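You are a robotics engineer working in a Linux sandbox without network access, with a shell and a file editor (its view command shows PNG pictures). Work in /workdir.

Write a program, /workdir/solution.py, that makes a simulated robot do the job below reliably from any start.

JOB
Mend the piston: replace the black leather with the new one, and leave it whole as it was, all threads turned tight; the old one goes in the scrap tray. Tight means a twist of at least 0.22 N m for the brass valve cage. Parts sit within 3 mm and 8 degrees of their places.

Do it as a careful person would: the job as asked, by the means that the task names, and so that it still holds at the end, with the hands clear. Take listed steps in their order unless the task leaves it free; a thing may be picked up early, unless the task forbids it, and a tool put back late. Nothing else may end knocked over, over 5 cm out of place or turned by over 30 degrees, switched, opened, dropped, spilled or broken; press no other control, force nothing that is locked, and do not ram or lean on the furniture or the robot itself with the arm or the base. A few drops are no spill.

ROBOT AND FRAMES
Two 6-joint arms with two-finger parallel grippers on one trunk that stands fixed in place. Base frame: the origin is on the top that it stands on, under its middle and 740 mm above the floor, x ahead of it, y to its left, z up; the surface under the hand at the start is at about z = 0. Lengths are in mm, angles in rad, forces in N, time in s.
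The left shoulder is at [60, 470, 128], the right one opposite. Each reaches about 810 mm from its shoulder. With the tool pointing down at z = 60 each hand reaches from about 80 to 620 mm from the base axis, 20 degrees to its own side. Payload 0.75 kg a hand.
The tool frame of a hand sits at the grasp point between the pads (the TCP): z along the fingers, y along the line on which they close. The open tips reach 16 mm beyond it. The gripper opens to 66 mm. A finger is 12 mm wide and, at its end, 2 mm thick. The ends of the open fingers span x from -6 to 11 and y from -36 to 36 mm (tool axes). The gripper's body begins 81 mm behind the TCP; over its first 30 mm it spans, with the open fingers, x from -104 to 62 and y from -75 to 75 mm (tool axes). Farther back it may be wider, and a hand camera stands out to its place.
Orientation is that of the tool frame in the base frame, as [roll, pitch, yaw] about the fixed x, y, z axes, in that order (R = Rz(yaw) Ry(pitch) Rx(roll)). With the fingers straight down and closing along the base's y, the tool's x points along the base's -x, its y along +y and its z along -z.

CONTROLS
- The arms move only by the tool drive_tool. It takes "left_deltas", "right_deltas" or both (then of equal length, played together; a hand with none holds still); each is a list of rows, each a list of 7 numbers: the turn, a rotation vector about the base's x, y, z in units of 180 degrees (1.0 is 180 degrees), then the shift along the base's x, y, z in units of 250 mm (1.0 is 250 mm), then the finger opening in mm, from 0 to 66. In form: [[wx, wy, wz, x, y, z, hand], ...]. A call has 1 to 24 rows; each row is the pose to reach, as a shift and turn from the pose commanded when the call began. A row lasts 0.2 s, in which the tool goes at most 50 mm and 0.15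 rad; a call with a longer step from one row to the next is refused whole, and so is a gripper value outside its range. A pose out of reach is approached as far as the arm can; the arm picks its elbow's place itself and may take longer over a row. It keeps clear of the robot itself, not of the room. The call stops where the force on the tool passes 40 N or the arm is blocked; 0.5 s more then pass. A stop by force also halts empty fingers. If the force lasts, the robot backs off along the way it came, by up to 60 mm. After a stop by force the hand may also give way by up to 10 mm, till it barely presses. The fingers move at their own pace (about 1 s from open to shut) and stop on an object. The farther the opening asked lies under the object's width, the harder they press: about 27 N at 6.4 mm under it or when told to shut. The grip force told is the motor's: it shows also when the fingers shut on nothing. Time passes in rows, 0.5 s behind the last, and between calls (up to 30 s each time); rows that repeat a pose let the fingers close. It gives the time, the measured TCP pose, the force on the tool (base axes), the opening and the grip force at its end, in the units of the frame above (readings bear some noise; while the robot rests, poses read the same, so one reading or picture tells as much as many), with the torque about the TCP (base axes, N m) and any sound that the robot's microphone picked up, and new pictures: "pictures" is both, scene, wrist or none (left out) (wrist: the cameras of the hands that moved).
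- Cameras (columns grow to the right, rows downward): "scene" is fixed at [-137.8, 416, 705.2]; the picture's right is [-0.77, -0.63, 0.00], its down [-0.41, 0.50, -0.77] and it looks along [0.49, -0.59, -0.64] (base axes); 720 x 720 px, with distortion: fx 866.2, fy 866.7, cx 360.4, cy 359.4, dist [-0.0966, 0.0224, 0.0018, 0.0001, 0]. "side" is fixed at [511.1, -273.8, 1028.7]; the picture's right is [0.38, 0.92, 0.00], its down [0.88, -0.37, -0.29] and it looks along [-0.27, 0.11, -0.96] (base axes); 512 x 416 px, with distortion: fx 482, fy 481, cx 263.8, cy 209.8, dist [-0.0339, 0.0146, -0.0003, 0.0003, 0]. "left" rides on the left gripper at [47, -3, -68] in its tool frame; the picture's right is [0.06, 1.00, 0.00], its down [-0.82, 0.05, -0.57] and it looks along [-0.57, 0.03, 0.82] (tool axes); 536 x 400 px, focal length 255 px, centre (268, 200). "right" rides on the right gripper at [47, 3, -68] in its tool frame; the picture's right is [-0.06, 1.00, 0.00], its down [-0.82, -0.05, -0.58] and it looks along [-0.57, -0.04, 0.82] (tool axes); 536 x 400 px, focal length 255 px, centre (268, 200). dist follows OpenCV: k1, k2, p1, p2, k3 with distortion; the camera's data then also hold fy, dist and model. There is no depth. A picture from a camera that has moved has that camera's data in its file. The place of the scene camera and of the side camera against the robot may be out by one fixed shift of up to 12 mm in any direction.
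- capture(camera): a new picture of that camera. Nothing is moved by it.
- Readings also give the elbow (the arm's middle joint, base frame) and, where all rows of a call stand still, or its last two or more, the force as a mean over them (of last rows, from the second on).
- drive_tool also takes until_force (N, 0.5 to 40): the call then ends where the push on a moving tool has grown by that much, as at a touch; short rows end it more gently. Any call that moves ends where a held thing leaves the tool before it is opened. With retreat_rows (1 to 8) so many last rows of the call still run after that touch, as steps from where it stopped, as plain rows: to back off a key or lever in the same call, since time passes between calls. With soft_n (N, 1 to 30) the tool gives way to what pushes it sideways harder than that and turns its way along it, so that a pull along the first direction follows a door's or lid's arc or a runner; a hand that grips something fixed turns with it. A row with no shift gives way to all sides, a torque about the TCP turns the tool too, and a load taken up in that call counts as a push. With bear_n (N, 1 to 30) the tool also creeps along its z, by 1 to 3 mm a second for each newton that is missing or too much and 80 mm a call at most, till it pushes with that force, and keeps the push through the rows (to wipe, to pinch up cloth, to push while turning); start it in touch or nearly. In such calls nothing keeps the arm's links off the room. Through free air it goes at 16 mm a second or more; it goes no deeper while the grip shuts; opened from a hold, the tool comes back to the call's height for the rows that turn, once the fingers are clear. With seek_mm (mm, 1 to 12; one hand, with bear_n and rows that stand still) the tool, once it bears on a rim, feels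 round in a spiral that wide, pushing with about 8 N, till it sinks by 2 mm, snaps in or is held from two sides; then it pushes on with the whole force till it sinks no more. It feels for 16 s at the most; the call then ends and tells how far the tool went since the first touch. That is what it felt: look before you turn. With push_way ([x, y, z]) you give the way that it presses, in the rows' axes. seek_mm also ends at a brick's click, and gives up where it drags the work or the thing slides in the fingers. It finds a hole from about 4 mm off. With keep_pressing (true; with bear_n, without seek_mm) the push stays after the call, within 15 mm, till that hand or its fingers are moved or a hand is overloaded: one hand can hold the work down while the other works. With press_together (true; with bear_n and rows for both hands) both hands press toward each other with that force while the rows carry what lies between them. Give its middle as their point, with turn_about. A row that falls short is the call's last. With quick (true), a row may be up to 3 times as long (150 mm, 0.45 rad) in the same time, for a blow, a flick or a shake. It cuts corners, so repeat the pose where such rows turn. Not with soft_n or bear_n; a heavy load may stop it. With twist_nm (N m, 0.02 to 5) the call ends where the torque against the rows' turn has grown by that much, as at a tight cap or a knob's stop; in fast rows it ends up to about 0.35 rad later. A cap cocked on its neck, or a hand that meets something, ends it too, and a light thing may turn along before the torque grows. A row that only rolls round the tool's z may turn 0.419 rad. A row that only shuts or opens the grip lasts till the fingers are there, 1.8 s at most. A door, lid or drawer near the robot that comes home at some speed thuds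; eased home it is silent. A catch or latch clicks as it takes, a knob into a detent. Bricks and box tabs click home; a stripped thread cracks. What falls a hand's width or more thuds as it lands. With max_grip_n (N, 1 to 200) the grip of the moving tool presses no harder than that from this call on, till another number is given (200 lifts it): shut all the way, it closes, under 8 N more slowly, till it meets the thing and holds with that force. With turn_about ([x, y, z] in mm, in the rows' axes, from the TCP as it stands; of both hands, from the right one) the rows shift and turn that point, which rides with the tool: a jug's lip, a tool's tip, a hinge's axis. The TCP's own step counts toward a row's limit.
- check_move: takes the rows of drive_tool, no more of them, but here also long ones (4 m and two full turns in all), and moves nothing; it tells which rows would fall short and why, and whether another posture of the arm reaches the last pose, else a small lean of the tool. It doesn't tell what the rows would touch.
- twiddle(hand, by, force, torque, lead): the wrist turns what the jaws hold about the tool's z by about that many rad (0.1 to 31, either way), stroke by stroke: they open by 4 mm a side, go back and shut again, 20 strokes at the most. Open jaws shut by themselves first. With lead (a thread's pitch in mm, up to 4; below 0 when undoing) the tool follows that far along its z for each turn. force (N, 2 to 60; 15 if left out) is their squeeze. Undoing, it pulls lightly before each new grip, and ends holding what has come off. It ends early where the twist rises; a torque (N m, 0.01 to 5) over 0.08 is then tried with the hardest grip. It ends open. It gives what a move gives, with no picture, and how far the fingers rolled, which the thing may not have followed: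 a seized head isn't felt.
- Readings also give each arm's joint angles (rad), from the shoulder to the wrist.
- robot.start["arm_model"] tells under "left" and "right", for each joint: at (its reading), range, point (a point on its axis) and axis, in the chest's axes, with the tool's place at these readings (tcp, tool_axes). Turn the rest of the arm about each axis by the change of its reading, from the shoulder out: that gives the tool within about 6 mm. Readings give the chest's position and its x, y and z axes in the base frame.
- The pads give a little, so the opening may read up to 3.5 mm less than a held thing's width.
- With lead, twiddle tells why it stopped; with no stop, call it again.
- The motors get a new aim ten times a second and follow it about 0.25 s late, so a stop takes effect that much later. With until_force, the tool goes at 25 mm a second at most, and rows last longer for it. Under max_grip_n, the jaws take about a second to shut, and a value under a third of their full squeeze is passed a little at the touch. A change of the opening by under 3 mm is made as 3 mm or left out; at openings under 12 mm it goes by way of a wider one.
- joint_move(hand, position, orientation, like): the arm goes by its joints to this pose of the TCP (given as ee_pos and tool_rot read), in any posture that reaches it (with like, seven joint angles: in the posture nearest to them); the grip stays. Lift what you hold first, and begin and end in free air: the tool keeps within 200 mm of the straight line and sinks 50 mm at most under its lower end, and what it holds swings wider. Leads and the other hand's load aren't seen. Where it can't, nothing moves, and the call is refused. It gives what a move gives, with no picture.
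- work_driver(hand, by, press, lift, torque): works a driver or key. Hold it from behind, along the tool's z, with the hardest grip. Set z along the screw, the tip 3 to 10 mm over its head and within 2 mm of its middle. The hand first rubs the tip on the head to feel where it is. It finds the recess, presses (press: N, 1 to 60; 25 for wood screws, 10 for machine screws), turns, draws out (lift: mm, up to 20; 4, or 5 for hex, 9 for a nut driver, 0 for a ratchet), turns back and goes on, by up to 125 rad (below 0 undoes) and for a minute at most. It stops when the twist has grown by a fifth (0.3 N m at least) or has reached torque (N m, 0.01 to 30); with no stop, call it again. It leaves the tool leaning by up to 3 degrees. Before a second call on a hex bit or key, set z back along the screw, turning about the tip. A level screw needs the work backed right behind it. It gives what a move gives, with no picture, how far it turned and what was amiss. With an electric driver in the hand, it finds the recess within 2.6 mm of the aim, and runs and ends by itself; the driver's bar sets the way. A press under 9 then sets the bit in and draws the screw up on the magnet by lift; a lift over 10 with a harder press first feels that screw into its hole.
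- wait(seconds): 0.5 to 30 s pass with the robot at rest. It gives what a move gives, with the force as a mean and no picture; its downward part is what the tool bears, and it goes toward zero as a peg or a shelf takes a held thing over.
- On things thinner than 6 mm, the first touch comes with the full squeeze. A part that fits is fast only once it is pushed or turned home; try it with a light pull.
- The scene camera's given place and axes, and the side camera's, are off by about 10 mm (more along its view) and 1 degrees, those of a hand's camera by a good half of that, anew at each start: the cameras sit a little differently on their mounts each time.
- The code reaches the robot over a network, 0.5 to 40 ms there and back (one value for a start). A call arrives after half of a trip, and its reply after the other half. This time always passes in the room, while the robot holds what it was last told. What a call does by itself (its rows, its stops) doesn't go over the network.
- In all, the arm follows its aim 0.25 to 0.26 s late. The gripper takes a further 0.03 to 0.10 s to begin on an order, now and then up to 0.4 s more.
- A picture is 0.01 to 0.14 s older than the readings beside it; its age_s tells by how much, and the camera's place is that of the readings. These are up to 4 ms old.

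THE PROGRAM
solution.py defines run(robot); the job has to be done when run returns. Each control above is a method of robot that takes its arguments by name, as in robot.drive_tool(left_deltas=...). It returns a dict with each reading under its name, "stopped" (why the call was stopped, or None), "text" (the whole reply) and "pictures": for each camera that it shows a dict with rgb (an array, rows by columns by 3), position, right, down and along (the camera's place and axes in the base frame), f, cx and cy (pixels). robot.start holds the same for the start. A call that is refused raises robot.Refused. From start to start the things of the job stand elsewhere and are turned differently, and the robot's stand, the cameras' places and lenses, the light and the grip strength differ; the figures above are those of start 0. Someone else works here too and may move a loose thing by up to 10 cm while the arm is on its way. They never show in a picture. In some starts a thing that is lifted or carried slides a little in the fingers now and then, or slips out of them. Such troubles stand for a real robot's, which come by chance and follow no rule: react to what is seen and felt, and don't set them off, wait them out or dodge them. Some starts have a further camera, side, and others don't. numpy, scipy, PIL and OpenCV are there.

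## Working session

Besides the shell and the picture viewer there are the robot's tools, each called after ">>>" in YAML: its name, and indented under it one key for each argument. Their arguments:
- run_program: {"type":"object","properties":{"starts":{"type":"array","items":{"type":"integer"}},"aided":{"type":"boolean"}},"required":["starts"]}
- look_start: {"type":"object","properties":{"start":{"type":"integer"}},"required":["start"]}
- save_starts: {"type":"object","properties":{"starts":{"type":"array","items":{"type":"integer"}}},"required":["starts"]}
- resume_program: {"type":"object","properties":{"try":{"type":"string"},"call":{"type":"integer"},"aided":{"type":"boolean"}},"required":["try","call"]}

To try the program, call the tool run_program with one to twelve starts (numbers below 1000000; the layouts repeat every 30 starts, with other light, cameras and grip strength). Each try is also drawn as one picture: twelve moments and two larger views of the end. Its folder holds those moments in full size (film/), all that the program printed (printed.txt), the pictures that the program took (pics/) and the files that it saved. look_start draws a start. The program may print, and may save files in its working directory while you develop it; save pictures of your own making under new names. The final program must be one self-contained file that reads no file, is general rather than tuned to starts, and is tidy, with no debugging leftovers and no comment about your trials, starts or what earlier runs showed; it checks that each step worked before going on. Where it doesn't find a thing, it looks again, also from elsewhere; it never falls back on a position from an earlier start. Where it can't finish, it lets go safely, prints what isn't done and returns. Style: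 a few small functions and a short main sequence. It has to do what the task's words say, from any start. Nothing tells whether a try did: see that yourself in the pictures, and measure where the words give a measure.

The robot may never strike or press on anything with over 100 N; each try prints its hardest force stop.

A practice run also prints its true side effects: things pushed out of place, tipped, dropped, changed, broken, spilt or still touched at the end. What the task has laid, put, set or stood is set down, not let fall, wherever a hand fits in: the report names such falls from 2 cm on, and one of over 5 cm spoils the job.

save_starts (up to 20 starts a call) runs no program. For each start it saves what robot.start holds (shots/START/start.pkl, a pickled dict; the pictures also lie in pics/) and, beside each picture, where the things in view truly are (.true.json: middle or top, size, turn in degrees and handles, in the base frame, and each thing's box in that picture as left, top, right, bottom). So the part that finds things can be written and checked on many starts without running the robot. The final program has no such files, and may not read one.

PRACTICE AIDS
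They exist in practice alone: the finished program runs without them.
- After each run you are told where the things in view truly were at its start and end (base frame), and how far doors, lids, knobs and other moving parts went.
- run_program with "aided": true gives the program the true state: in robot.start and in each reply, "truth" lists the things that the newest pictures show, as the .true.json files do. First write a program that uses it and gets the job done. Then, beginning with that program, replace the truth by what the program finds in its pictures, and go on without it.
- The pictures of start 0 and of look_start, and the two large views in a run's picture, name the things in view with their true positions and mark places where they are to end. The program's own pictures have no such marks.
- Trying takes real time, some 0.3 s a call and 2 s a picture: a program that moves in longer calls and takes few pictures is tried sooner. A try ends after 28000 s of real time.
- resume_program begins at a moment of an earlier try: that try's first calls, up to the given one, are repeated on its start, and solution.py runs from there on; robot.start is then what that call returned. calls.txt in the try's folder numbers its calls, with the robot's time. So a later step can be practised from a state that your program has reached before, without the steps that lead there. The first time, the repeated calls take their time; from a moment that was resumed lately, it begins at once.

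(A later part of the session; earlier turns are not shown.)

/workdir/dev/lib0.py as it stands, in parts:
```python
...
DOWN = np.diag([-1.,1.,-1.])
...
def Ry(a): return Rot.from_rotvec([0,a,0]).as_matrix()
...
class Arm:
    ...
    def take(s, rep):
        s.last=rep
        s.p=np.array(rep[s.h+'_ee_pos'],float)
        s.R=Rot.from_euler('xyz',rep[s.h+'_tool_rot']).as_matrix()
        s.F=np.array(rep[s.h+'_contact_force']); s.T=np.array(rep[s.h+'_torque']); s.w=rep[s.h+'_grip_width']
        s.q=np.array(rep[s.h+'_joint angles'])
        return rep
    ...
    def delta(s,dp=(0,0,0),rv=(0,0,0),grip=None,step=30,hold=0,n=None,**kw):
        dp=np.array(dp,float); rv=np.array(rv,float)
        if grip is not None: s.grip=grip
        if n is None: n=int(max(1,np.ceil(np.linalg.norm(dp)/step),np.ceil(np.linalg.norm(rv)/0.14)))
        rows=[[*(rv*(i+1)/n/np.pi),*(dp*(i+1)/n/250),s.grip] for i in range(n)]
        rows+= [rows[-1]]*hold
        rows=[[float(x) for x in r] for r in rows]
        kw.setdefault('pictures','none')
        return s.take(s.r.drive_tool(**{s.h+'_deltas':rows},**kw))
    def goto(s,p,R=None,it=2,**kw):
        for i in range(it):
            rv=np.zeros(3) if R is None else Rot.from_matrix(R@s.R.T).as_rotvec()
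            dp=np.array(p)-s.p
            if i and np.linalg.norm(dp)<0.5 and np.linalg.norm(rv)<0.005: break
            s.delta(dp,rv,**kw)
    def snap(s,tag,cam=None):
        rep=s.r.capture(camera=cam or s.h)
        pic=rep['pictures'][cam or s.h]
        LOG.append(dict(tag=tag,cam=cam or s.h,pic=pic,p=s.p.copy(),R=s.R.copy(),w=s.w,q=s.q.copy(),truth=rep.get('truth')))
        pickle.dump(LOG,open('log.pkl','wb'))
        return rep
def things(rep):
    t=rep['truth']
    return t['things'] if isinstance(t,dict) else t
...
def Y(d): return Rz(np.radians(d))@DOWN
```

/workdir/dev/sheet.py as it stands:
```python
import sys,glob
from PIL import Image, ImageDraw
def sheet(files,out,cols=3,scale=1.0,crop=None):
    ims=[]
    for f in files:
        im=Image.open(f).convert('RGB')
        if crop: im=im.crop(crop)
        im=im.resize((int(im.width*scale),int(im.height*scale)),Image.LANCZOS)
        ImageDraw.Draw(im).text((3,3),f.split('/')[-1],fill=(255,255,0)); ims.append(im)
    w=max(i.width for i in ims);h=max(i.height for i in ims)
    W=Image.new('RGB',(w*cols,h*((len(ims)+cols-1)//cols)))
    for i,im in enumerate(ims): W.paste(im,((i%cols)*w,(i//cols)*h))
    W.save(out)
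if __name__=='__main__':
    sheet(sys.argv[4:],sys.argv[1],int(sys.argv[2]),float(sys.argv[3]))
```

>>> resume_program:
  try: "007_start0"
  call: 134
  aided: true

```text
start 0: the program ran to its end; ended at 250 s after 101 calls; force stops 0; side effects: none; picture: runs/008_start0/film.png
truly, at the start (base frame, mm): piston body middle [295.0, -120.0, 61.0], turned -90.0 degrees; new leather middle [154.0, -170.0, 9.0], turned 58.0 degrees; brass spacer ring middle [295.0, -120.0, 55.0], turned -90.0 degrees; new leather middle [295.0, -120.0, 77.0], turned -90.0 degrees; brass poppet middle [295.0, -120.0, 109.0], turned -90.0 degrees; brass valve cage middle [295.0, -120.0, 116.0], turned -90.0 degrees; black leather middle [295.0, -120.0, 47.0], turned -90.0 degrees; scrap tray top [352.0, 121.0, 4.0], turned -7.0 degrees; scrap tray middle [352.0, 121.0, 15.0], turned -97.0 degrees; piston leaflet middle [536.0, -428.0, 133.0], turned -95.0 degrees
truly, at the end (base frame, mm): piston body middle [300.0, -120.0, 63.0], turned -90.0 degrees; new leather middle [154.0, -170.0, 9.0], turned 58.0 degrees; brass spacer ring middle [150.0, -253.0, 17.0], turned -91.0 degrees; new leather middle [200.0, -281.0, 9.0], turned -90.0 degrees; brass poppet middle [308.0, -120.0, 111.0], turned -92.0 degrees; brass valve cage middle [266.0, -280.0, 45.0], turned -29.0 degrees; black leather middle [150.0, -253.0, 9.0], turned -90.0 degrees; scrap tray top [352.0, 121.0, 4.0], turned -7.0 degrees; scrap tray middle [352.0, 121.0, 15.0], turned -97.0 degrees; piston leaflet middle [536.0, -428.0, 133.0], turned -95.0 degrees
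90.0 0 [0.0, 18.0]
      brass poppet [294.0, -122.0, 109.0] -93.0 1 [91.0, 128.0]
      brass valve cage [266.0, -280.0, 45.0] -29.0 0 [0.0, 89.0]
      black leather [150.0, -253.0, 9.0] -90.0 0 [0.0, 18.0]
lift t=228.1 p [ 285.9 -121.3   67.6] yaw,py,rx [ 0.66  1.87 -1.6 ] F [ 0.1  5.2 -9.8] T [ 0.23 -0.12  0.07] w 24.2 ff 7.7 stop None
      piston body [297.0, -121.0, 62.0] -90.0 3 [15.0, 108.0]
      brass poppet [299.0, -122.0, 110.0] -92.0 3 [91.0, 129.0]
      black leather [150.0, -253.0, 9.0] -90.0 0 [0.0, 18.0]
lift t=229.9 p [ 284.9 -122.7   90.7] yaw,py,rx [ 0.7   2.27 -2.24] F [-1.4  1.1 -9.7] T [ 0.16 -0.09 -0.04] w 16.1 ff 2.9 stop None
      piston body [300.0, -121.0, 63.0] -90.0 8 [15.0, 112.0]
      brass poppet [308.0, -122.0, 111.0] -93.0 8 [91.0, 131.0]
      black leather [150.0, -253.0, 9.0] -90.0 0 [0.0, 18.0]
lift t=231.4 p [ 284.6 -120.7  104.6] yaw,py,rx [ 0.56  1.99 -1.94] F [-0.2  1.9  1.5] T [-0.04 -0.1   0.02] w 0.0 ff 2.3 stop stopped in row 3 (right hand): the held thing left the tool; the commanded pose is now the measured one
      piston body [301.0, -120.0, 63.0] -90.0 8 [15.0, 112.0]
      brass poppet [309.0, -120.0, 111.0] -93.0 8 [91.0, 131.0]
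      black leather [150.0, -253.0, 9.0] -90.0 0 [0.0, 18.0]
lift t=233.2 p [ 283.8 -121.3  118.7] yaw,py,rx [ 0.53  2.78 -3.04] F [-0.6  0.8 -7.7] T [ 0.16 -0.13 -0.06] w 0.0 ff 2.4 stop None
      piston body [300.0, -120.0, 63.0] -90.0 8 [15.0, 112.0]
      brass poppet [308.0, -120.0, 111.0] -92.0 8 [91.0, 131.0]
      black leather [150.0, -253.0, 9.0] -90.0 0 [0.0, 18.0]
low t=238.5 p [199.3   8.   34.9] yaw,py,rx [-0.32 -0.    0.21] F [-2.  -5.8  2.4] T [-0.12 -0.09  0.03] w 0.0 ff 2.4 stop None
touch t=239.3 p [199.    6.5  33.1] yaw,py,rx [-0.32  0.4  -0.49] F [ -3.2 -12.3  -0.4] T [ 0.23 -0.13  0.04] w 0.0 ff 1.7 stop stopped in row 1 (right hand): the force on the tool changed by as much as was asked; the commanded pose now lies on the row's line, as far along as the tool got
      black leather [150.0, -253.0, 9.0] -90.0 0 [0.0, 18.0]
      piston body [300.0, -120.0, 63.0] -90.0 8 [15.0, 112.0]
      new leather [154.0, -170.0, 9.0] 58.0 0 [0.0, 18.0]
      brass spacer ring [150.0, -253.0, 17.0] -91.0 0 [4.0, 30.0]
      new leather [200.0, -281.0, 9.0] -90.0 0 [0.0, 18.0]
      brass poppet [308.0, -120.0, 111.0] -92.0 8 [91.0, 131.0]
      brass valve cage [266.0, -280.0, 45.0] -29.0 0 [0.0, 89.0]
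      black leather [150.0, -253.0, 9.0] -90.0 0 [0.0, 18.0]
```

```bash
cd /workdir; cat runs/008_start0/printed.txt | cut -c1-200 | grep -v -e 'cage' -e '154.0, -170' | head -60; ls runs/008_start0/pics/*_right.png | wc -l;  python3 dev/sheet.py pics/s.png 4 0.9 $(ls runs/008_start0/pics/*_right.png | tail -33 | sed -n '2p;3p;5p;7p;9p;10p;12p;13p;15p;17p;20p;22p;23p;31p;32p;33p')
```

```text
at t=168.7 p [ 295.1 -120.5   87.8] yaw,py,rx [-0.21  0.11 -0.09] F [0.6 0.7 2.2] T [ 0.19 -0.11 -0.03] w 66.0 ff 0.1 stop None
grip t=170.3 p [ 295.2 -120.8   87.7] yaw,py,rx [-0.21  0.   -0.09] F [0.4 1.1 2.1] T [ 0.14 -0.01  0.  ] w 55.7 ff 8.4 stop None
      piston body [294.0, -120.0, 61.0] -90.0 0 [16.0, 106.0]
      brass spacer ring [294.0, -120.0, 55.0] -90.0 0 [42.0, 68.0]
      new leather [294.0, -121.0, 77.0] -90.0 0 [68.0, 86.0]
      brass poppet [294.0, -121.0, 109.0] -90.0 0 [91.0, 128.0]
      black leather [294.0, -120.0, 47.0] -90.0 0 [38.0, 56.0]
lift t=172.7 p [ 294.7 -123.7   95. ] yaw,py,rx [-0.19  0.69 -1.52] F [ 2.5  3.1 -4.3] T [ 0.    0.09 -0.02] w 55.7 ff 8.3 stop None
      piston body [294.0, -122.0, 62.0] -90.0 3 [15.0, 108.0]
      new leather [293.0, -124.0, 84.0] -90.0 2 [74.0, 94.0]
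      brass poppet [293.0, -126.0, 110.0] -90.0 3 [91.0, 129.0]
lift t=174.6 p [ 295.  -123.5  109.9] yaw,py,rx [-0.35  0.93 -1.8 ] F [ 0.4  0.8 -6.4] T [ 0.21 -0.16 -0.01] w 55.7 ff 7.8 stop None
      piston body [295.0, -122.0, 62.0] -90.0 3 [15.0, 108.0]
      new leather [294.0, -124.0, 99.0] -90.0 2 [89.0, 109.0]
      brass poppet [294.0, -125.0, 110.0] -90.0 3 [91.0, 129.0]
lift t=176.3 p [ 295.5 -122.8  126.2] yaw,py,rx [-0.47  0.99 -1.46] F [ 0.7  1.1 -6.2] T [ 0.21 -0.22  0.  ] w 55.7 ff 8.2 stop None
      piston body [295.0, -120.0, 61.0] -90.0 0 [16.0, 106.0]
      new leather [294.0, -123.0, 115.0] -90.0 2 [105.0, 126.0]
      brass poppet [294.0, -121.0, 109.0] -90.0 0 [91.0, 128.0]
lift t=178.1 p [ 295.6 -122.7  143.2] yaw,py,rx [-0.46  1.1  -1.92] F [ 0.1 -0.9 -6.3] T [ 0.26 -0.11  0.  ] w 55.7 ff 8.5 stop None
      piston body [295.0, -120.0, 61.0] -90.0 0 [16.0, 106.0]
      new leather [294.0, -123.0, 132.0] -90.0 2 [122.0, 143.0]
      brass poppet [294.0, -121.0, 109.0] -93.0 0 [91.0, 128.0]
low t=184.0 p [ 198.  -283.4   33.4] yaw,py,rx [ 0.21  0.57 -0.38] F [-3.2 -3.6  0.2] T [ 0.05  0.02 -0.03] w 55.7 ff 8.0 stop None
touch t=186.6 p [ 201.1 -279.8   19.3] yaw,py,rx [-0.03  0.23  0.03] F [-0.8 -2.3 -1.8] T [ 0.33 -0.14 -0.05] w 55.7 ff 8.2 stop stopped in row 10 (right hand): the force on the tool changed by as muc
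      new leather [200.0, -280.0, 9.0] -90.0 0 [0.0, 18.0]
at t=196.6 p [ 294.1 -122.3   69.4] yaw,py,rx [-0.09  0.12 -0.38] F [-5.2 -8.9 -0.6] T [ 0.21 -0.05 -0.02] w 65.5 ff 0.0 stop None
grip t=198.1 p [ 293.9 -121.6   70.1] yaw,py,rx [ 0.09 -0.   -0.32] F [-2.5 -2.   1.9] T [-0.18 -0.06  0.02] w 55.2 ff 8.6 stop None
      piston body [294.0, -121.0, 61.0] -90.0 0 [16.0, 106.0]
      brass spacer ring [295.0, -121.0, 55.0] -90.0 1 [42.0, 68.0]
      new leather [200.0, -281.0, 9.0] -90.0 0 [0.0, 18.0]
      brass poppet [294.0, -122.0, 109.0] -93.0 0 [91.0, 128.0]
      black leather [295.0, -122.0, 47.0] -90.0 1 [38.0, 56.0]
lift t=199.8 p [ 293.  -122.    78.5] yaw,py,rx [-0.01  0.92 -1.29] F [ 0.4  3.  -9.5] T [ 0.28 -0.19 -0.03] w 55.2 ff 8.1 stop None
      piston body [294.0, -122.0, 61.0] -90.0 2 [15.0, 107.0]
      brass spacer ring [294.0, -122.0, 64.0] -90.0 2 [50.0, 77.0]
      brass poppet [294.0, -124.0, 110.0] -93.0 2 [91.0, 128.0]
lift t=201.6 p [ 293.2 -122.3   98. ] yaw,py,rx [ 0.13  1.2  -1.81] F [  1.5   2.  -10.5] T [ 0.25 -0.14 -0.03] w 55.2 ff 8.5 stop None
      piston body [294.0, -122.0, 61.0] -90.0 2 [16.0, 107.0]
      brass spacer ring [294.0, -122.0, 83.0] -90.0 2 [69.0, 97.0]
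      brass poppet [294.0, -124.0, 110.0] -93.0 2 [91.0, 128.0]
lift t=203.3 p [ 293.6 -122.6  119.4] yaw,py,rx [ 0.13  1.2  -1.81] F [ 1.1  2.2 -9.3] T [ 0.23 -0.09 -0.02] w 55.2 ff 8.0 stop None
      piston body [294.0, -121.0, 61.0] -90.0 1 [16.0, 107.0]
      brass spacer ring [294.0, -122.0, 104.0] -90.0 2 [90.0, 118.0]
      brass poppet [294.0, -123.0, 109.0] -93.0 1 [91.0, 128.0]
lift t=205.1 p [ 294.6 -121.9  141.1] yaw,py,rx [ 0.08  1.26 -1.87] F [ 0.5  1.8 -8.9] T [ 0.26 -0.11 -0.01] w 55.2 ff 8.5 stop None
      piston body [294.0, -120.0, 61.0] -90.0 0 [16.0, 106.0]
      brass spacer ring [295.0, -122.0, 126.0] -90.0 1 [112.0, 140.0]
      brass poppet [294.0, -121.0, 109.0] -93.0 0 [91.0, 128.0]
low t=210.4 p [ 149.7 -252.8   42.4] yaw,py,rx [ 0.03 -0.   -0.49] F [-2.  -2.   1.5] T [-0.28  0.04  0.05] w 55.2 ff 8.2 stop None
touch t=212.4 p [ 149.4 -252.3   31.5] yaw,py,rx [ 0.03 -0.   -0.38] F [-0.3  0.6 -3.4] T [ 0.3  -0.16  0.04] w 55.2 ff 8.1 stop stopped in row 8 (right hand): the force on the tool changed by as much
      brass spacer ring [150.0, -253.0, 17.0] -91.0 0 [4.0, 30.0]
at t=222.6 p [ 294.3 -121.2   58.5] yaw,py,rx [-0.09  0.29  0.21] F [-2.6 -3.   0.8] T [ 0.23 -0.22  0.  ] w 66.0 ff 0.0 stop None
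grip t=226.2 p [ 292.7 -120.4   57.1] yaw,py,rx [ 0.09  0.52 -0.21] F [-1.2 -2.7  0.4] T [ 0.16 -0.04  0.03] w 28.3 ff 8.4 stop None
      piston body [294.0, -121.0, 61.0] -90.0 1 [16.0, 106.0]
      brass spacer ring [150.0, -253.0, 17.0] -91.0 0 [4.0, 30.0]
      new leather [200.0, -281.0, 9.0] -90.0 0 [0.0, 18.0]
      brass poppet [294.0, -122.0, 109.0] -93.0 1 [91.0, 128.0]
      black leather [150.0, -253.0, 9.0] -90.0 0 [0.0, 18.0]
lift t=228.1 p [ 285.9 -121.3   67.6] yaw,py,rx [ 0.66  1.87 -1.6 ] F [ 0.1  5.2 -9.8] T [ 0.23 -0.12  0.07] w 24.2 ff 7.7 stop None
33
```

View /workdir/pics/s.png

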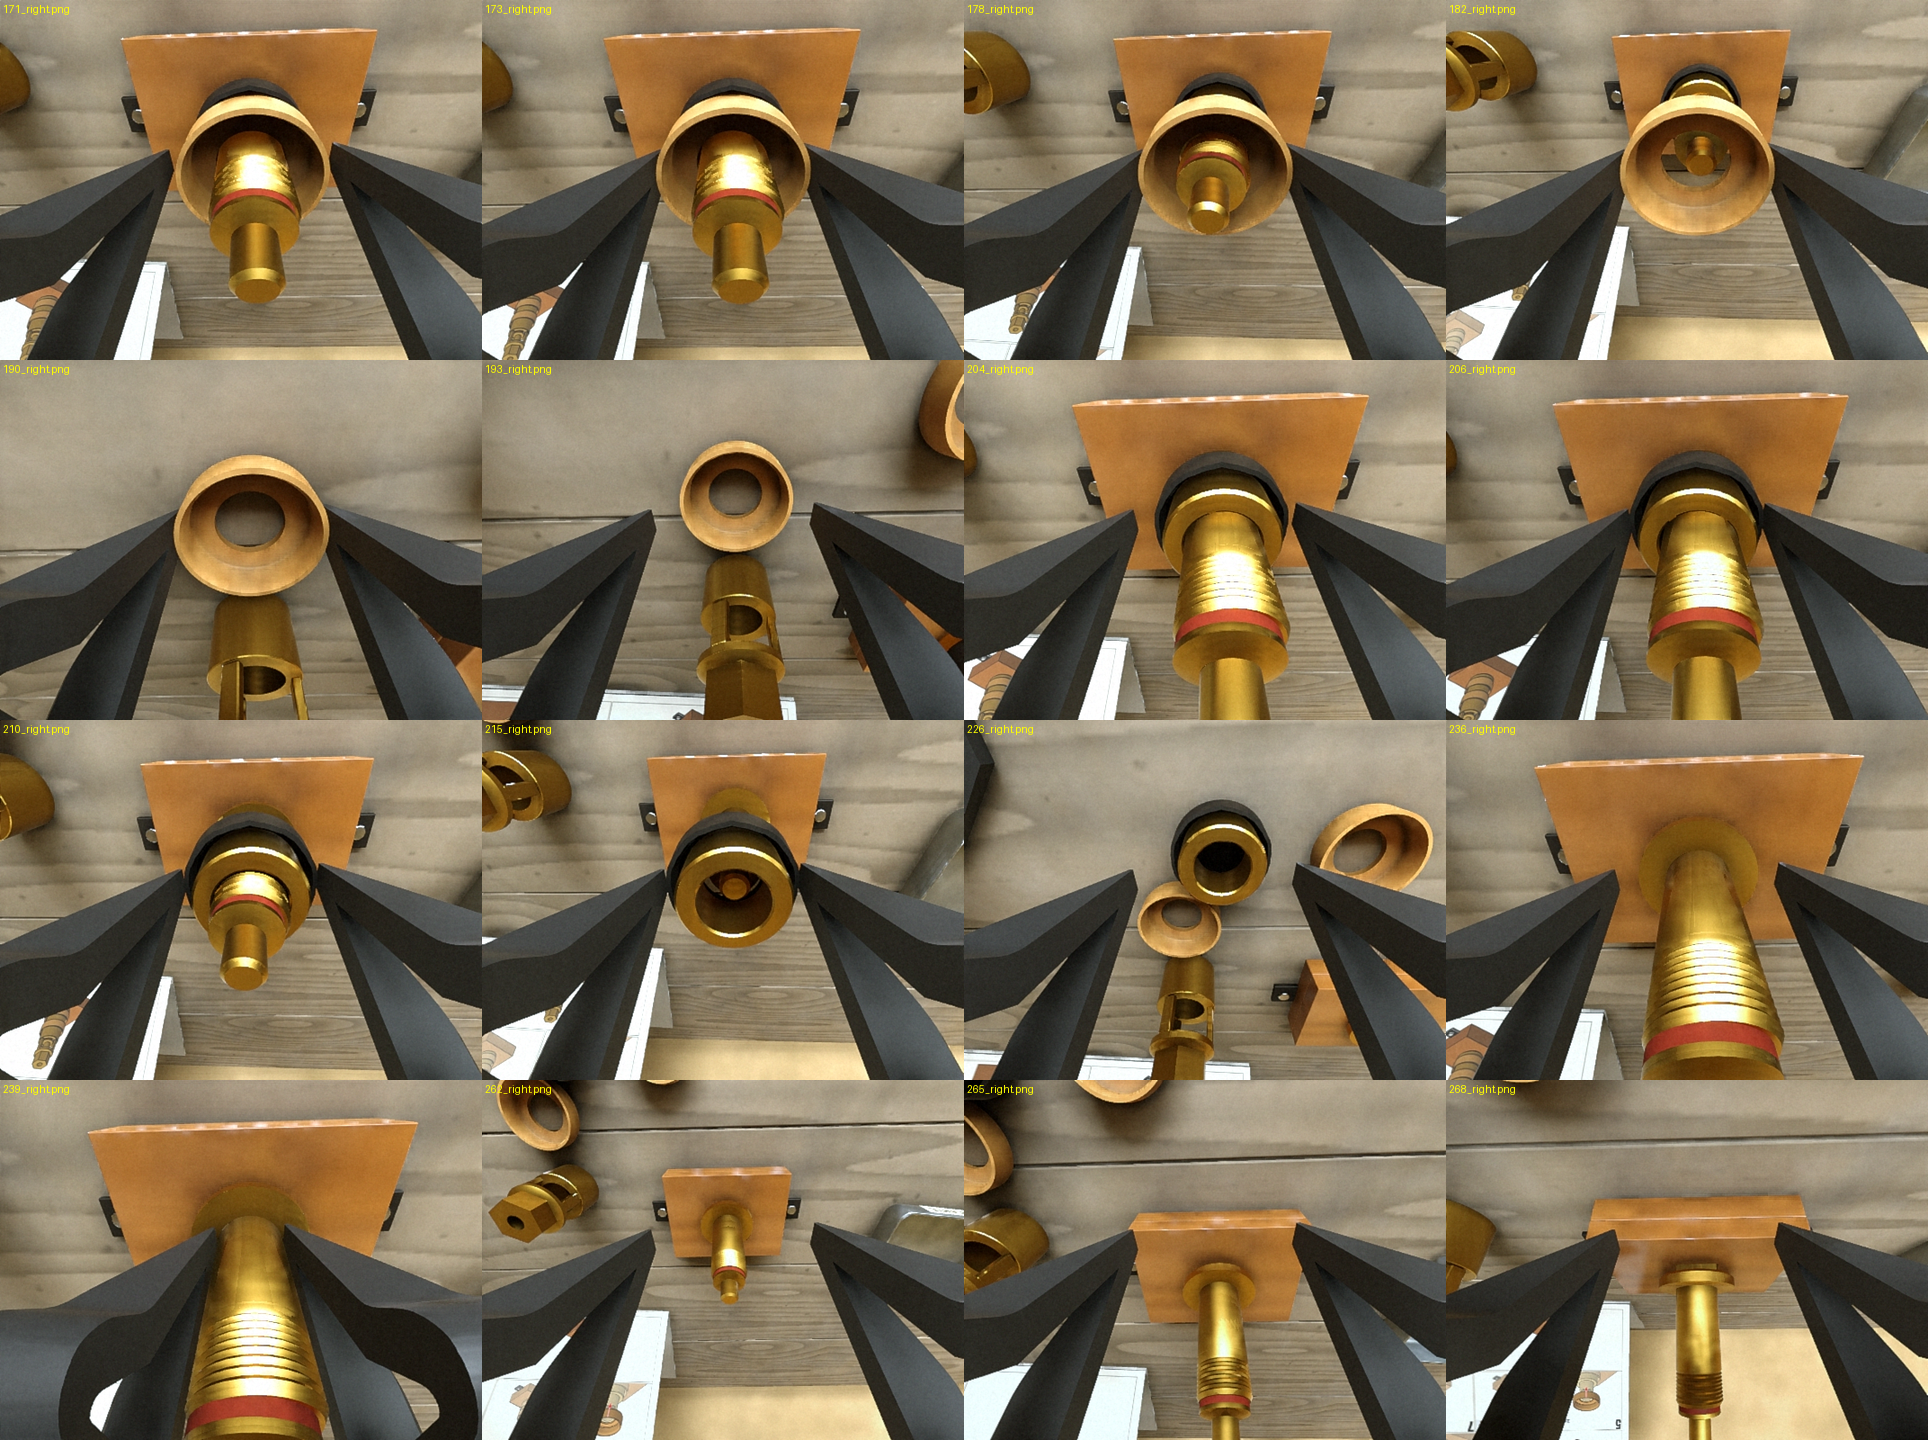

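```bash
cd /workdir; python3 -c "
from PIL import Image
import numpy as np, cv2
fs=['runs/008_start0/pics/171_right.png','runs/007_start0/pics/149_right.png','runs/006_start0/pics/146_right.png','runs/008_start0/pics/190_right.png']
W=Image.new('RGB',(1800,1400))
for i,(f,c) in enumerate(zip(fs,[(125,20,425,253),(120,40,420,273),(120,10,420,243),(130,70,430,303)])):
    W.paste(Image.open(f).crop(c).resize((900,700),Image.BICUBIC),((i%2)*900,(i//2)*700))
W.save('pics/s.png')
"
```

```text
(no output)
```

View /workdir/pics/s.png

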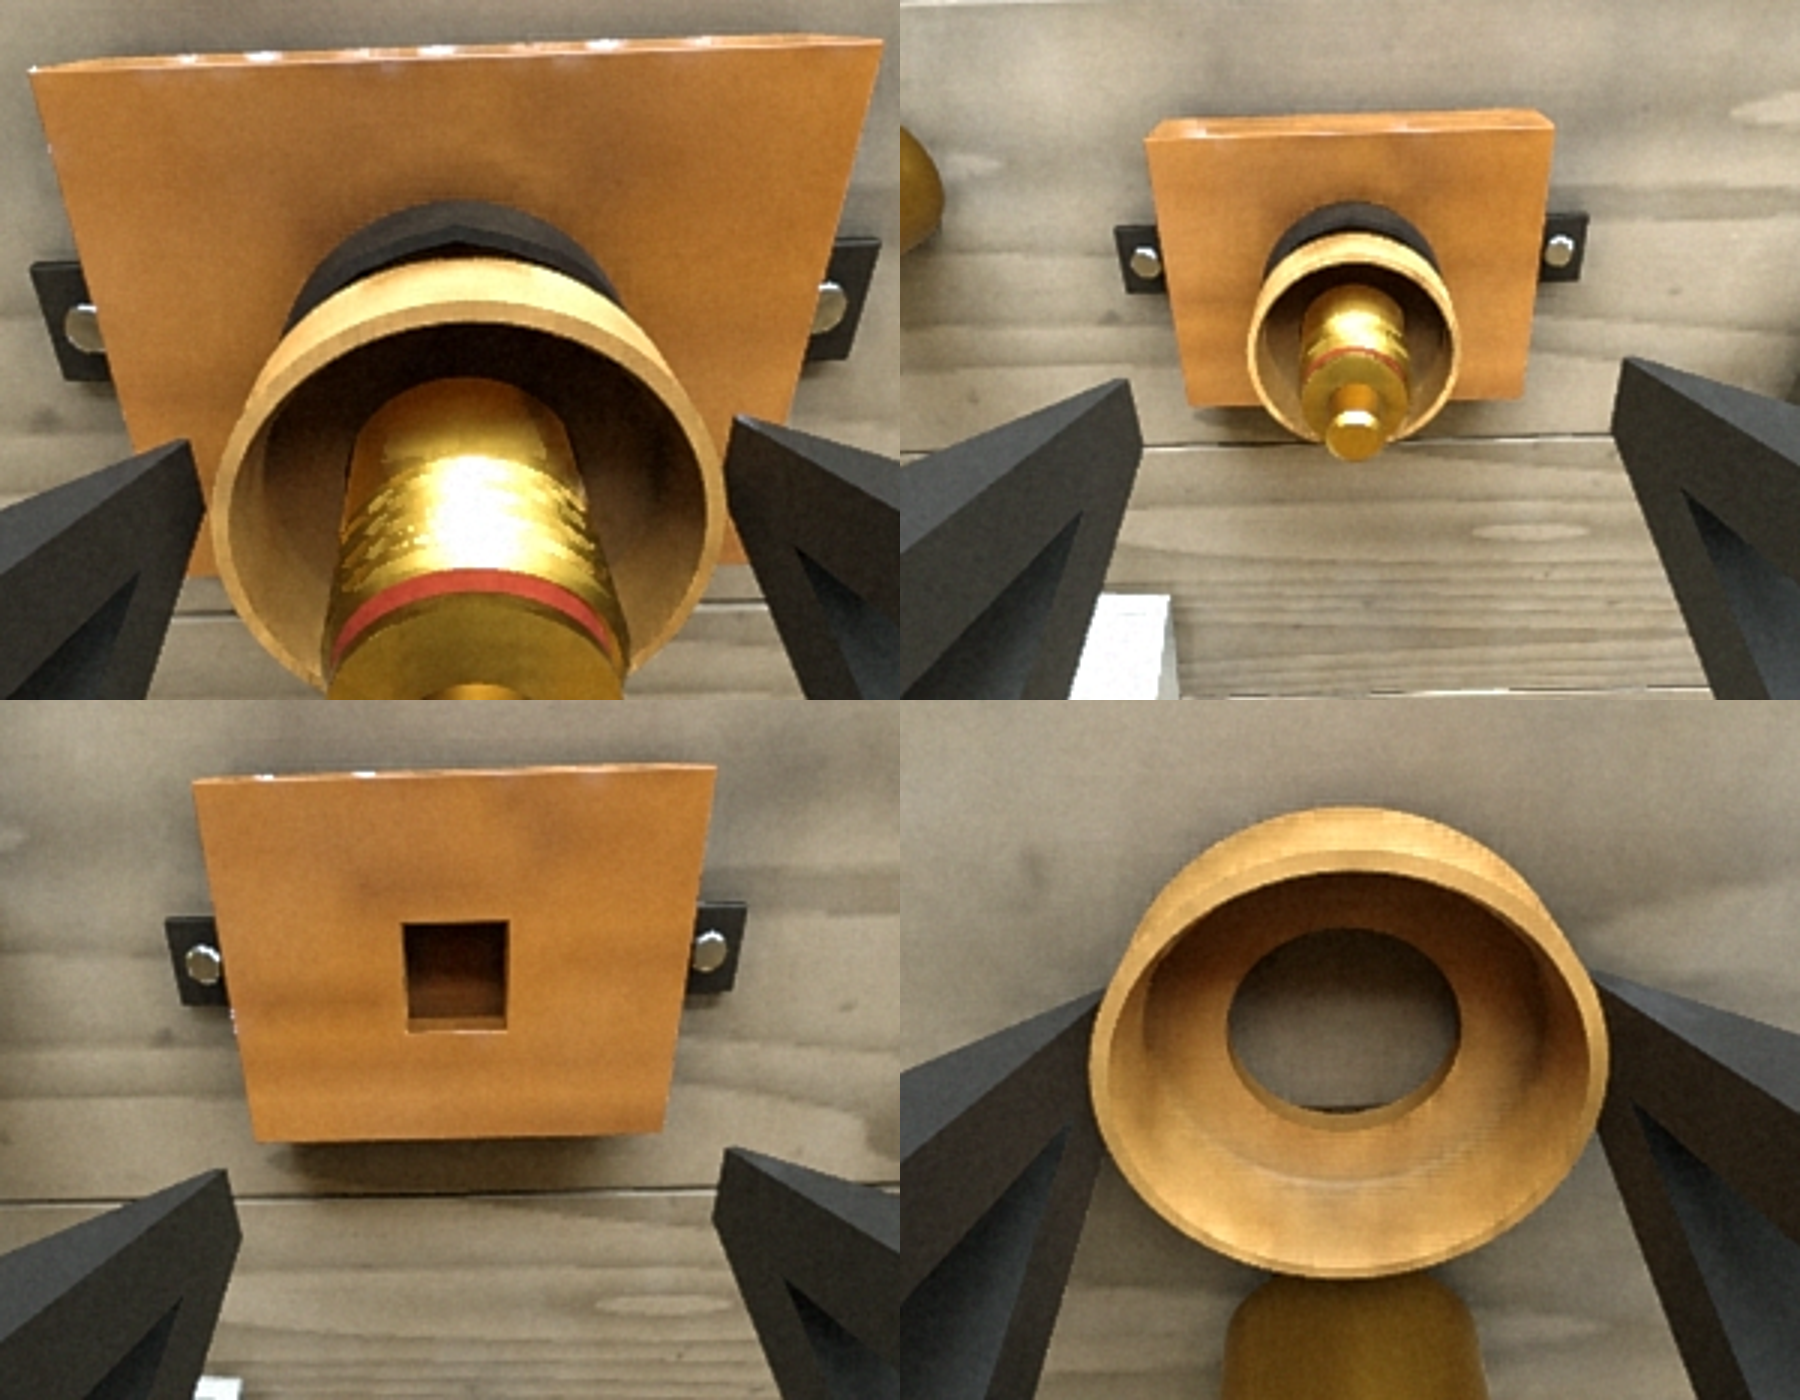

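```bash
cd /workdir; python3 - <<'EOF'
s=open('dev/lib0.py').read()
s=s.replace("""        kw.setdefault('pictures','none')
        return s.take(s.r.drive_tool(**{s.h+'_deltas':rows},**kw))""","""        kw.setdefault('pictures','none')
        rep=s.take(s.r.drive_tool(**{s.h+'_deltas':rows},**kw))
        MOV.append(dict(h=s.h,dp=dp,rv=rv,n=n,p=s.p,R=s.R,q=s.q,F=s.F,T=s.T,stop=rep['stopped'],t=rep['time_s']))
        return rep""").replace("LOG=[]","LOG=[];MOV=[]")
open('dev/lib0.py','w').write(s)
EOF
cat > dev/e6.py <<'EOF'
def run(robot):
    a=Arm(robot,'right'); l=Arm(robot,'left')
    P=np.array([t['centre'] for t in things(robot.start) if t['name']=='piston body'][0]); P[2]=0
    L=np.array([t['centre'] for t in things(robot.start) if t['name']=='new leather' and t['centre'][2]<30][0]); L[2]=0
    l.goto([280,400,300],DOWN,it=1); l.snap('left')
    a.goto([200,-250,340],DOWN,it=1); a.snap('survey')
    a.goto([120,-200,380],Ry(0.4)@DOWN,it=1); a.snap('survey')
    a.goto(P+[-30,0,260],DOWN,it=1); a.snap('high')
    a.delta(grip=0); a.snap('shut'); a.delta(grip=66)
    for yaw in (0,-60,60,120,0):
        a.goto(P+[0,0,185],Y(yaw),it=2); a.snap('yaw')
    a.goto(P+[-70,0,120],Y(0),it=1) if 0 else None
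    a.goto(P+[0,0,230],Y(0),it=2); a.snap('fric')
    rng=np.random.default_rng(1)
    for i in range(12):
        d=rng.normal(size=3)*8; r=rng.normal(size=3)*0.03
        a.delta(d,r,n=3); 
        if i<4: a.snap('fric')
        a.delta(-d,-r,n=3)
    for d in (30,-30,-30,30):
        a.delta([0,0,d],n=4); a.snap('fric')
    a.goto(L+[0,0,230],Y(0),it=1); a.snap('leather')
    yaw=np.degrees(np.arctan2(*(L-P)[1::-1])); yaw=yaw+360 if yaw<-100 else yaw
    yaw=float(np.clip(yaw,-100,180))
    a.goto(L+[0,0,230],Y(yaw/2),it=1)
    a.goto(L+[0,0,230],Y(yaw),it=1)
    a.goto(L+[0,0,140],Y(yaw),it=2); a.snap('leather')
    a.goto(L+[0,0,70],Y(yaw),it=2); a.snap('leather')
    pickle.dump(dict(mov=MOV,start={k:v for k,v in robot.start.items() if k!='pictures'}),open('mov.pkl','wb'))
EOF
cat dev/lib0.py dev/e6.py > solution.py
```

```text
(no output)
```

>>> run_program:
  starts: [0,1,3,4,6,11,15,20]
  aided: true

```text
start 0: the program ran to its end; ended at 72 s after 75 calls; force stops 0; side effects: none; picture: runs/009_start0/film.png
truly, at the start (base frame, mm): piston body middle [295.0, -120.0, 61.0], turned -90.0 degrees; new leather middle [154.0, -170.0, 9.0], turned 58.0 degrees; brass spacer ring middle [295.0, -120.0, 55.0], turned -90.0 degrees; new leather middle [295.0, -120.0, 77.0], turned -90.0 degrees; brass poppet middle [295.0, -120.0, 109.0], turned -90.0 degrees; brass valve cage middle [295.0, -120.0, 116.0], turned -90.0 degrees; black leather middle [295.0, -120.0, 47.0], turned -90.0 degrees; scrap tray top [352.0, 121.0, 4.0], turned -7.0 degrees; scrap tray middle [352.0, 121.0, 15.0], turned -97.0 degrees; piston leaflet middle [536.0, -428.0, 133.0], turned -95.0 degrees
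truly, at the end (base frame, mm): piston body middle [295.0, -120.0, 61.0], turned -90.0 degrees; new leather middle [154.0, -170.0, 9.0], turned 58.0 degrees; brass spacer ring middle [295.0, -120.0, 55.0], turned -90.0 degrees; new leather middle [295.0, -120.0, 77.0], turned -90.0 degrees; brass poppet middle [295.0, -120.0, 109.0], turned -90.0 degrees; brass valve cage middle [295.0, -120.0, 116.0], turned -90.0 degrees; black leather middle [295.0, -120.0, 47.0], turned -90.0 degrees; scrap tray top [352.0, 121.0, 4.0], turned -7.0 degrees; scrap tray middle [352.0, 121.0, 15.0], turned -97.0 degrees

start 1: the program ran to its end; ended at 71 s after 75 calls; force stops 0; side effects: none; picture: runs/009_start1/film.png
truly, at the start (base frame, mm): piston body middle [295.0, -120.0, 61.0], turned -90.0 degrees; new leather middle [219.0, -283.0, 9.0], turned -19.0 degrees; brass spacer ring middle [295.0, -120.0, 55.0], turned -90.0 degrees; new leather middle [295.0, -120.0, 77.0], turned -90.0 degrees; brass poppet middle [295.0, -120.0, 109.0], turned -90.0 degrees; brass valve cage middle [295.0, -120.0, 116.0], turned -90.0 degrees; black leather middle [295.0, -120.0, 47.0], turned -90.0 degrees; scrap tray top [352.0, 77.0, 4.0], turned -5.0 degrees; piston leaflet middle [514.0, -372.0, 133.0], turned -84.0 degrees
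truly, at the end (base frame, mm): piston body middle [295.0, -120.0, 61.0], turned -90.0 degrees; new leather middle [219.0, -283.0, 9.0], turned -19.0 degrees; brass spacer ring middle [295.0, -120.0, 55.0], turned -90.0 degrees; new leather middle [295.0, -120.0, 77.0], turned -90.0 degrees; brass poppet middle [295.0, -120.0, 109.0], turned -90.0 degrees; brass valve cage middle [295.0, -120.0, 116.0], turned -90.0 degrees; black leather middle [295.0, -120.0, 47.0], turned -90.0 degrees; scrap tray top [352.0, 77.0, 4.0], turned -5.0 degrees; piston leaflet middle [514.0, -372.0, 133.0], turned -84.0 degrees; scrap tray middle [352.0, 77.0, 15.0], turned -95.0 degrees

start 3: the program ran to its end; ended at 73 s after 75 calls; force stops 0; side effects: none; picture: runs/009_start3/film.png
truly, at the start (base frame, mm): piston body middle [245.0, -70.0, 61.0], turned -90.0 degrees; new leather middle [178.0, -248.0, 9.0], turned -153.0 degrees; brass spacer ring middle [245.0, -70.0, 55.0], turned -90.0 degrees; new leather middle [245.0, -70.0, 77.0], turned -90.0 degrees; brass poppet middle [245.0, -70.0, 109.0], turned -90.0 degrees; brass valve cage middle [245.0, -70.0, 116.0], turned -90.0 degrees; black leather middle [245.0, -70.0, 47.0], turned -90.0 degrees; scrap tray top [382.0, 135.0, 4.0], turned 4.0 degrees; scrap tray middle [382.0, 135.0, 15.0], turned -86.0 degrees; piston leaflet middle [480.0, -298.0, 133.0], turned -88.0 degrees
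truly, at the end (base frame, mm): piston body middle [245.0, -70.0, 61.0], turned -90.0 degrees; new leather middle [178.0, -248.0, 9.0], turned -153.0 degrees; brass spacer ring middle [245.0, -70.0, 55.0], turned -90.0 degrees; new leather middle [245.0, -70.0, 77.0], turned -90.0 degrees; brass poppet middle [245.0, -70.0, 109.0], turned -90.0 degrees; brass valve cage middle [245.0, -70.0, 116.0], turned -90.0 degrees; black leather middle [245.0, -70.0, 47.0], turned -90.0 degrees; scrap tray top [382.0, 135.0, 4.0], turned 4.0 degrees; piston leaflet middle [480.0, -298.0, 133.0], turned -88.0 degrees; scrap tray middle [382.0, 135.0, 15.0], turned -86.0 degrees

start 4: the program ran to its end; ended at 75 s after 75 calls; force stops 0; side effects: none; picture: runs/009_start4/film.png
truly, at the start (base frame, mm): piston body middle [345.0, -70.0, 61.0], turned -90.0 degrees; new leather middle [261.0, -259.0, 9.0], turned 66.0 degrees; brass spacer ring middle [345.0, -70.0, 55.0], turned -90.0 degrees; new leather middle [345.0, -70.0, 77.0], turned -90.0 degrees; brass poppet middle [345.0, -70.0, 109.0], turned -90.0 degrees; brass valve cage middle [345.0, -70.0, 116.0], turned -90.0 degrees; black leather middle [345.0, -70.0, 47.0], turned -90.0 degrees; scrap tray top [515.0, 182.0, 4.0], turned 15.0 degrees; piston leaflet middle [557.0, -179.0, 133.0], turned -88.0 degrees; scrap tray middle [515.0, 182.0, 15.0], turned -75.0 degrees
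truly, at the end (base frame, mm): piston body middle [345.0, -70.0, 61.0], turned -90.0 degrees; new leather middle [261.0, -259.0, 9.0], turned 66.0 degrees; brass spacer ring middle [345.0, -70.0, 55.0], turned -90.0 degrees; new leather middle [345.0, -70.0, 77.0], turned -90.0 degrees; brass poppet middle [345.0, -70.0, 109.0], turned -90.0 degrees; brass valve cage middle [345.0, -70.0, 116.0], turned -90.0 degrees; black leather middle [345.0, -70.0, 47.0], turned -90.0 degrees; scrap tray top [515.0, 182.0, 4.0], turned 15.0 degrees; piston leaflet middle [557.0, -179.0, 133.0], turned -88.0 degrees; scrap tray middle [515.0, 182.0, 15.0], turned -75.0 degrees

start 6: the program ran to its end; ended at 74 s after 75 calls; force stops 0; side effects: none; picture: runs/009_start6/film.png
truly, at the start (base frame, mm): piston body middle [345.0, -170.0, 61.0], turned -90.0 degrees; new leather middle [291.0, -354.0, 9.0], turned 145.0 degrees; brass spacer ring middle [345.0, -170.0, 55.0], turned -90.0 degrees; new leather middle [345.0, -170.0, 77.0], turned -90.0 degrees; brass poppet middle [345.0, -170.0, 109.0], turned -90.0 degrees; brass valve cage middle [345.0, -170.0, 116.0], turned -90.0 degrees; black leather middle [345.0, -170.0, 47.0], turned -90.0 degrees; scrap tray top [415.0, 193.0, 4.0], turned 29.0 degrees; scrap tray middle [415.0, 193.0, 15.0], turned -61.0 degrees; piston leaflet middle [568.0, -472.0, 133.0], turned -91.0 degrees
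truly, at the end (base frame, mm): piston body middle [345.0, -170.0, 61.0], turned -90.0 degrees; new leather middle [291.0, -354.0, 9.0], turned 145.0 degrees; brass spacer ring middle [345.0, -170.0, 55.0], turned -90.0 degrees; new leather middle [345.0, -170.0, 77.0], turned -90.0 degrees; brass poppet middle [345.0, -170.0, 109.0], turned -90.0 degrees; brass valve cage middle [345.0, -170.0, 116.0], turned -90.0 degrees; black leather middle [345.0, -170.0, 47.0], turned -90.0 degrees; scrap tray top [415.0, 193.0, 4.0], turned 29.0 degrees; piston leaflet middle [568.0, -472.0, 133.0], turned -91.0 degrees; scrap tray middle [415.0, 193.0, 15.0], turned -61.0 degrees

start 11: the program ran to its end; ended at 75 s after 75 calls; force stops 0; side effects: none; picture: runs/009_start11/film.png
truly, at the start (base frame, mm): piston body middle [195.0, -120.0, 61.0], turned -90.0 degrees; new leather middle [117.0, -317.0, 9.0], turned 80.0 degrees; brass spacer ring middle [195.0, -120.0, 55.0], turned -90.0 degrees; new leather middle [195.0, -120.0, 77.0], turned -90.0 degrees; brass poppet middle [195.0, -120.0, 109.0], turned -90.0 degrees; brass valve cage middle [195.0, -120.0, 116.0], turned -90.0 degrees; black leather middle [195.0, -120.0, 47.0], turned -90.0 degrees; scrap tray top [413.0, 164.0, 4.0], turned -13.0 degrees; piston leaflet middle [402.0, -250.0, 133.0], turned -110.0 degrees; scrap tray middle [413.0, 164.0, 15.0], turned -103.0 degrees
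truly, at the end (base frame, mm): piston body middle [195.0, -120.0, 61.0], turned -90.0 degrees; new leather middle [117.0, -317.0, 9.0], turned 80.0 degrees; brass spacer ring middle [195.0, -120.0, 55.0], turned -90.0 degrees; new leather middle [195.0, -120.0, 77.0], turned -90.0 degrees; brass poppet middle [195.0, -120.0, 109.0], turned -90.0 degrees; brass valve cage middle [195.0, -120.0, 116.0], turned -90.0 degrees; black leather middle [195.0, -120.0, 47.0], turned -90.0 degrees; scrap tray top [413.0, 164.0, 4.0], turned -13.0 degrees; piston leaflet middle [402.0, -250.0, 133.0], turned -110.0 degrees; scrap tray middle [413.0, 164.0, 15.0], turned -103.0 degrees

start 15: the program ran to its end; ended at 72 s after 75 calls; force stops 0; side effects: none; picture: runs/009_start15/film.png
truly, at the start (base frame, mm): piston body middle [345.0, -70.0, 61.0], turned -90.0 degrees; new leather middle [229.0, -88.0, 9.0], turned -111.0 degrees; brass spacer ring middle [345.0, -70.0, 55.0], turned -90.0 degrees; new leather middle [345.0, -70.0, 77.0], turned -90.0 degrees; brass poppet middle [345.0, -70.0, 109.0], turned -90.0 degrees; brass valve cage middle [345.0, -70.0, 116.0], turned -90.0 degrees; black leather middle [345.0, -70.0, 47.0], turned -90.0 degrees; scrap tray top [518.0, 280.0, 4.0], turned 9.0 degrees; piston leaflet middle [557.0, -225.0, 133.0], turned -101.0 degrees; scrap tray middle [518.0, 280.0, 15.0], turned -81.0 degrees
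truly, at the end (base frame, mm): piston body middle [345.0, -70.0, 61.0], turned -90.0 degrees; new leather middle [229.0, -88.0, 9.0], turned -111.0 degrees; brass spacer ring middle [345.0, -70.0, 55.0], turned -90.0 degrees; new leather middle [345.0, -70.0, 77.0], turned -90.0 degrees; brass poppet middle [345.0, -70.0, 109.0], turned -90.0 degrees; brass valve cage middle [345.0, -70.0, 116.0], turned -90.0 degrees; black leather middle [345.0, -70.0, 47.0], turned -90.0 degrees; scrap tray top [518.0, 280.0, 4.0], turned 9.0 degrees; piston leaflet middle [557.0, -225.0, 133.0], turned -101.0 degrees; scrap tray middle [518.0, 280.0, 15.0], turned -81.0 degrees

start 20: the program ran to its end; ended at 69 s after 75 calls; force stops 0; side effects: none; picture: runs/009_start20/film.png
truly, at the start (base frame, mm): piston body middle [245.0, -170.0, 61.0], turned -90.0 degrees; new leather middle [211.0, -376.0, 9.0], turned -48.0 degrees; brass spacer ring middle [245.0, -170.0, 55.0], turned -90.0 degrees; new leather middle [245.0, -170.0, 77.0], turned -90.0 degrees; brass poppet middle [245.0, -170.0, 109.0], turned -90.0 degrees; brass valve cage middle [245.0, -170.0, 116.0], turned -90.0 degrees; black leather middle [245.0, -170.0, 47.0], turned -90.0 degrees; scrap tray top [456.0, 147.0, 4.0], turned -18.0 degrees; piston leaflet middle [410.0, -546.0, 133.0], turned -78.0 degrees; scrap tray middle [456.0, 147.0, 15.0], turned -108.0 degrees
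truly, at the end (base frame, mm): piston body middle [245.0, -170.0, 61.0], turned -90.0 degrees; new leather middle [235.0, -302.0, 9.0], turned -48.0 degrees; brass spacer ring middle [245.0, -170.0, 55.0], turned -90.0 degrees; new leather middle [245.0, -170.0, 77.0], turned -90.0 degrees; brass poppet middle [245.0, -170.0, 109.0], turned -90.0 degrees; brass valve cage middle [245.0, -170.0, 116.0], turned -90.0 degrees; black leather middle [245.0, -170.0, 47.0], turned -90.0 degrees; scrap tray top [456.0, 147.0, 4.0], turned -18.0 degrees; piston leaflet middle [410.0, -546.0, 133.0], turned -78.0 degrees; scrap tray middle [456.0, 147.0, 15.0], turned -108.0 degrees
```

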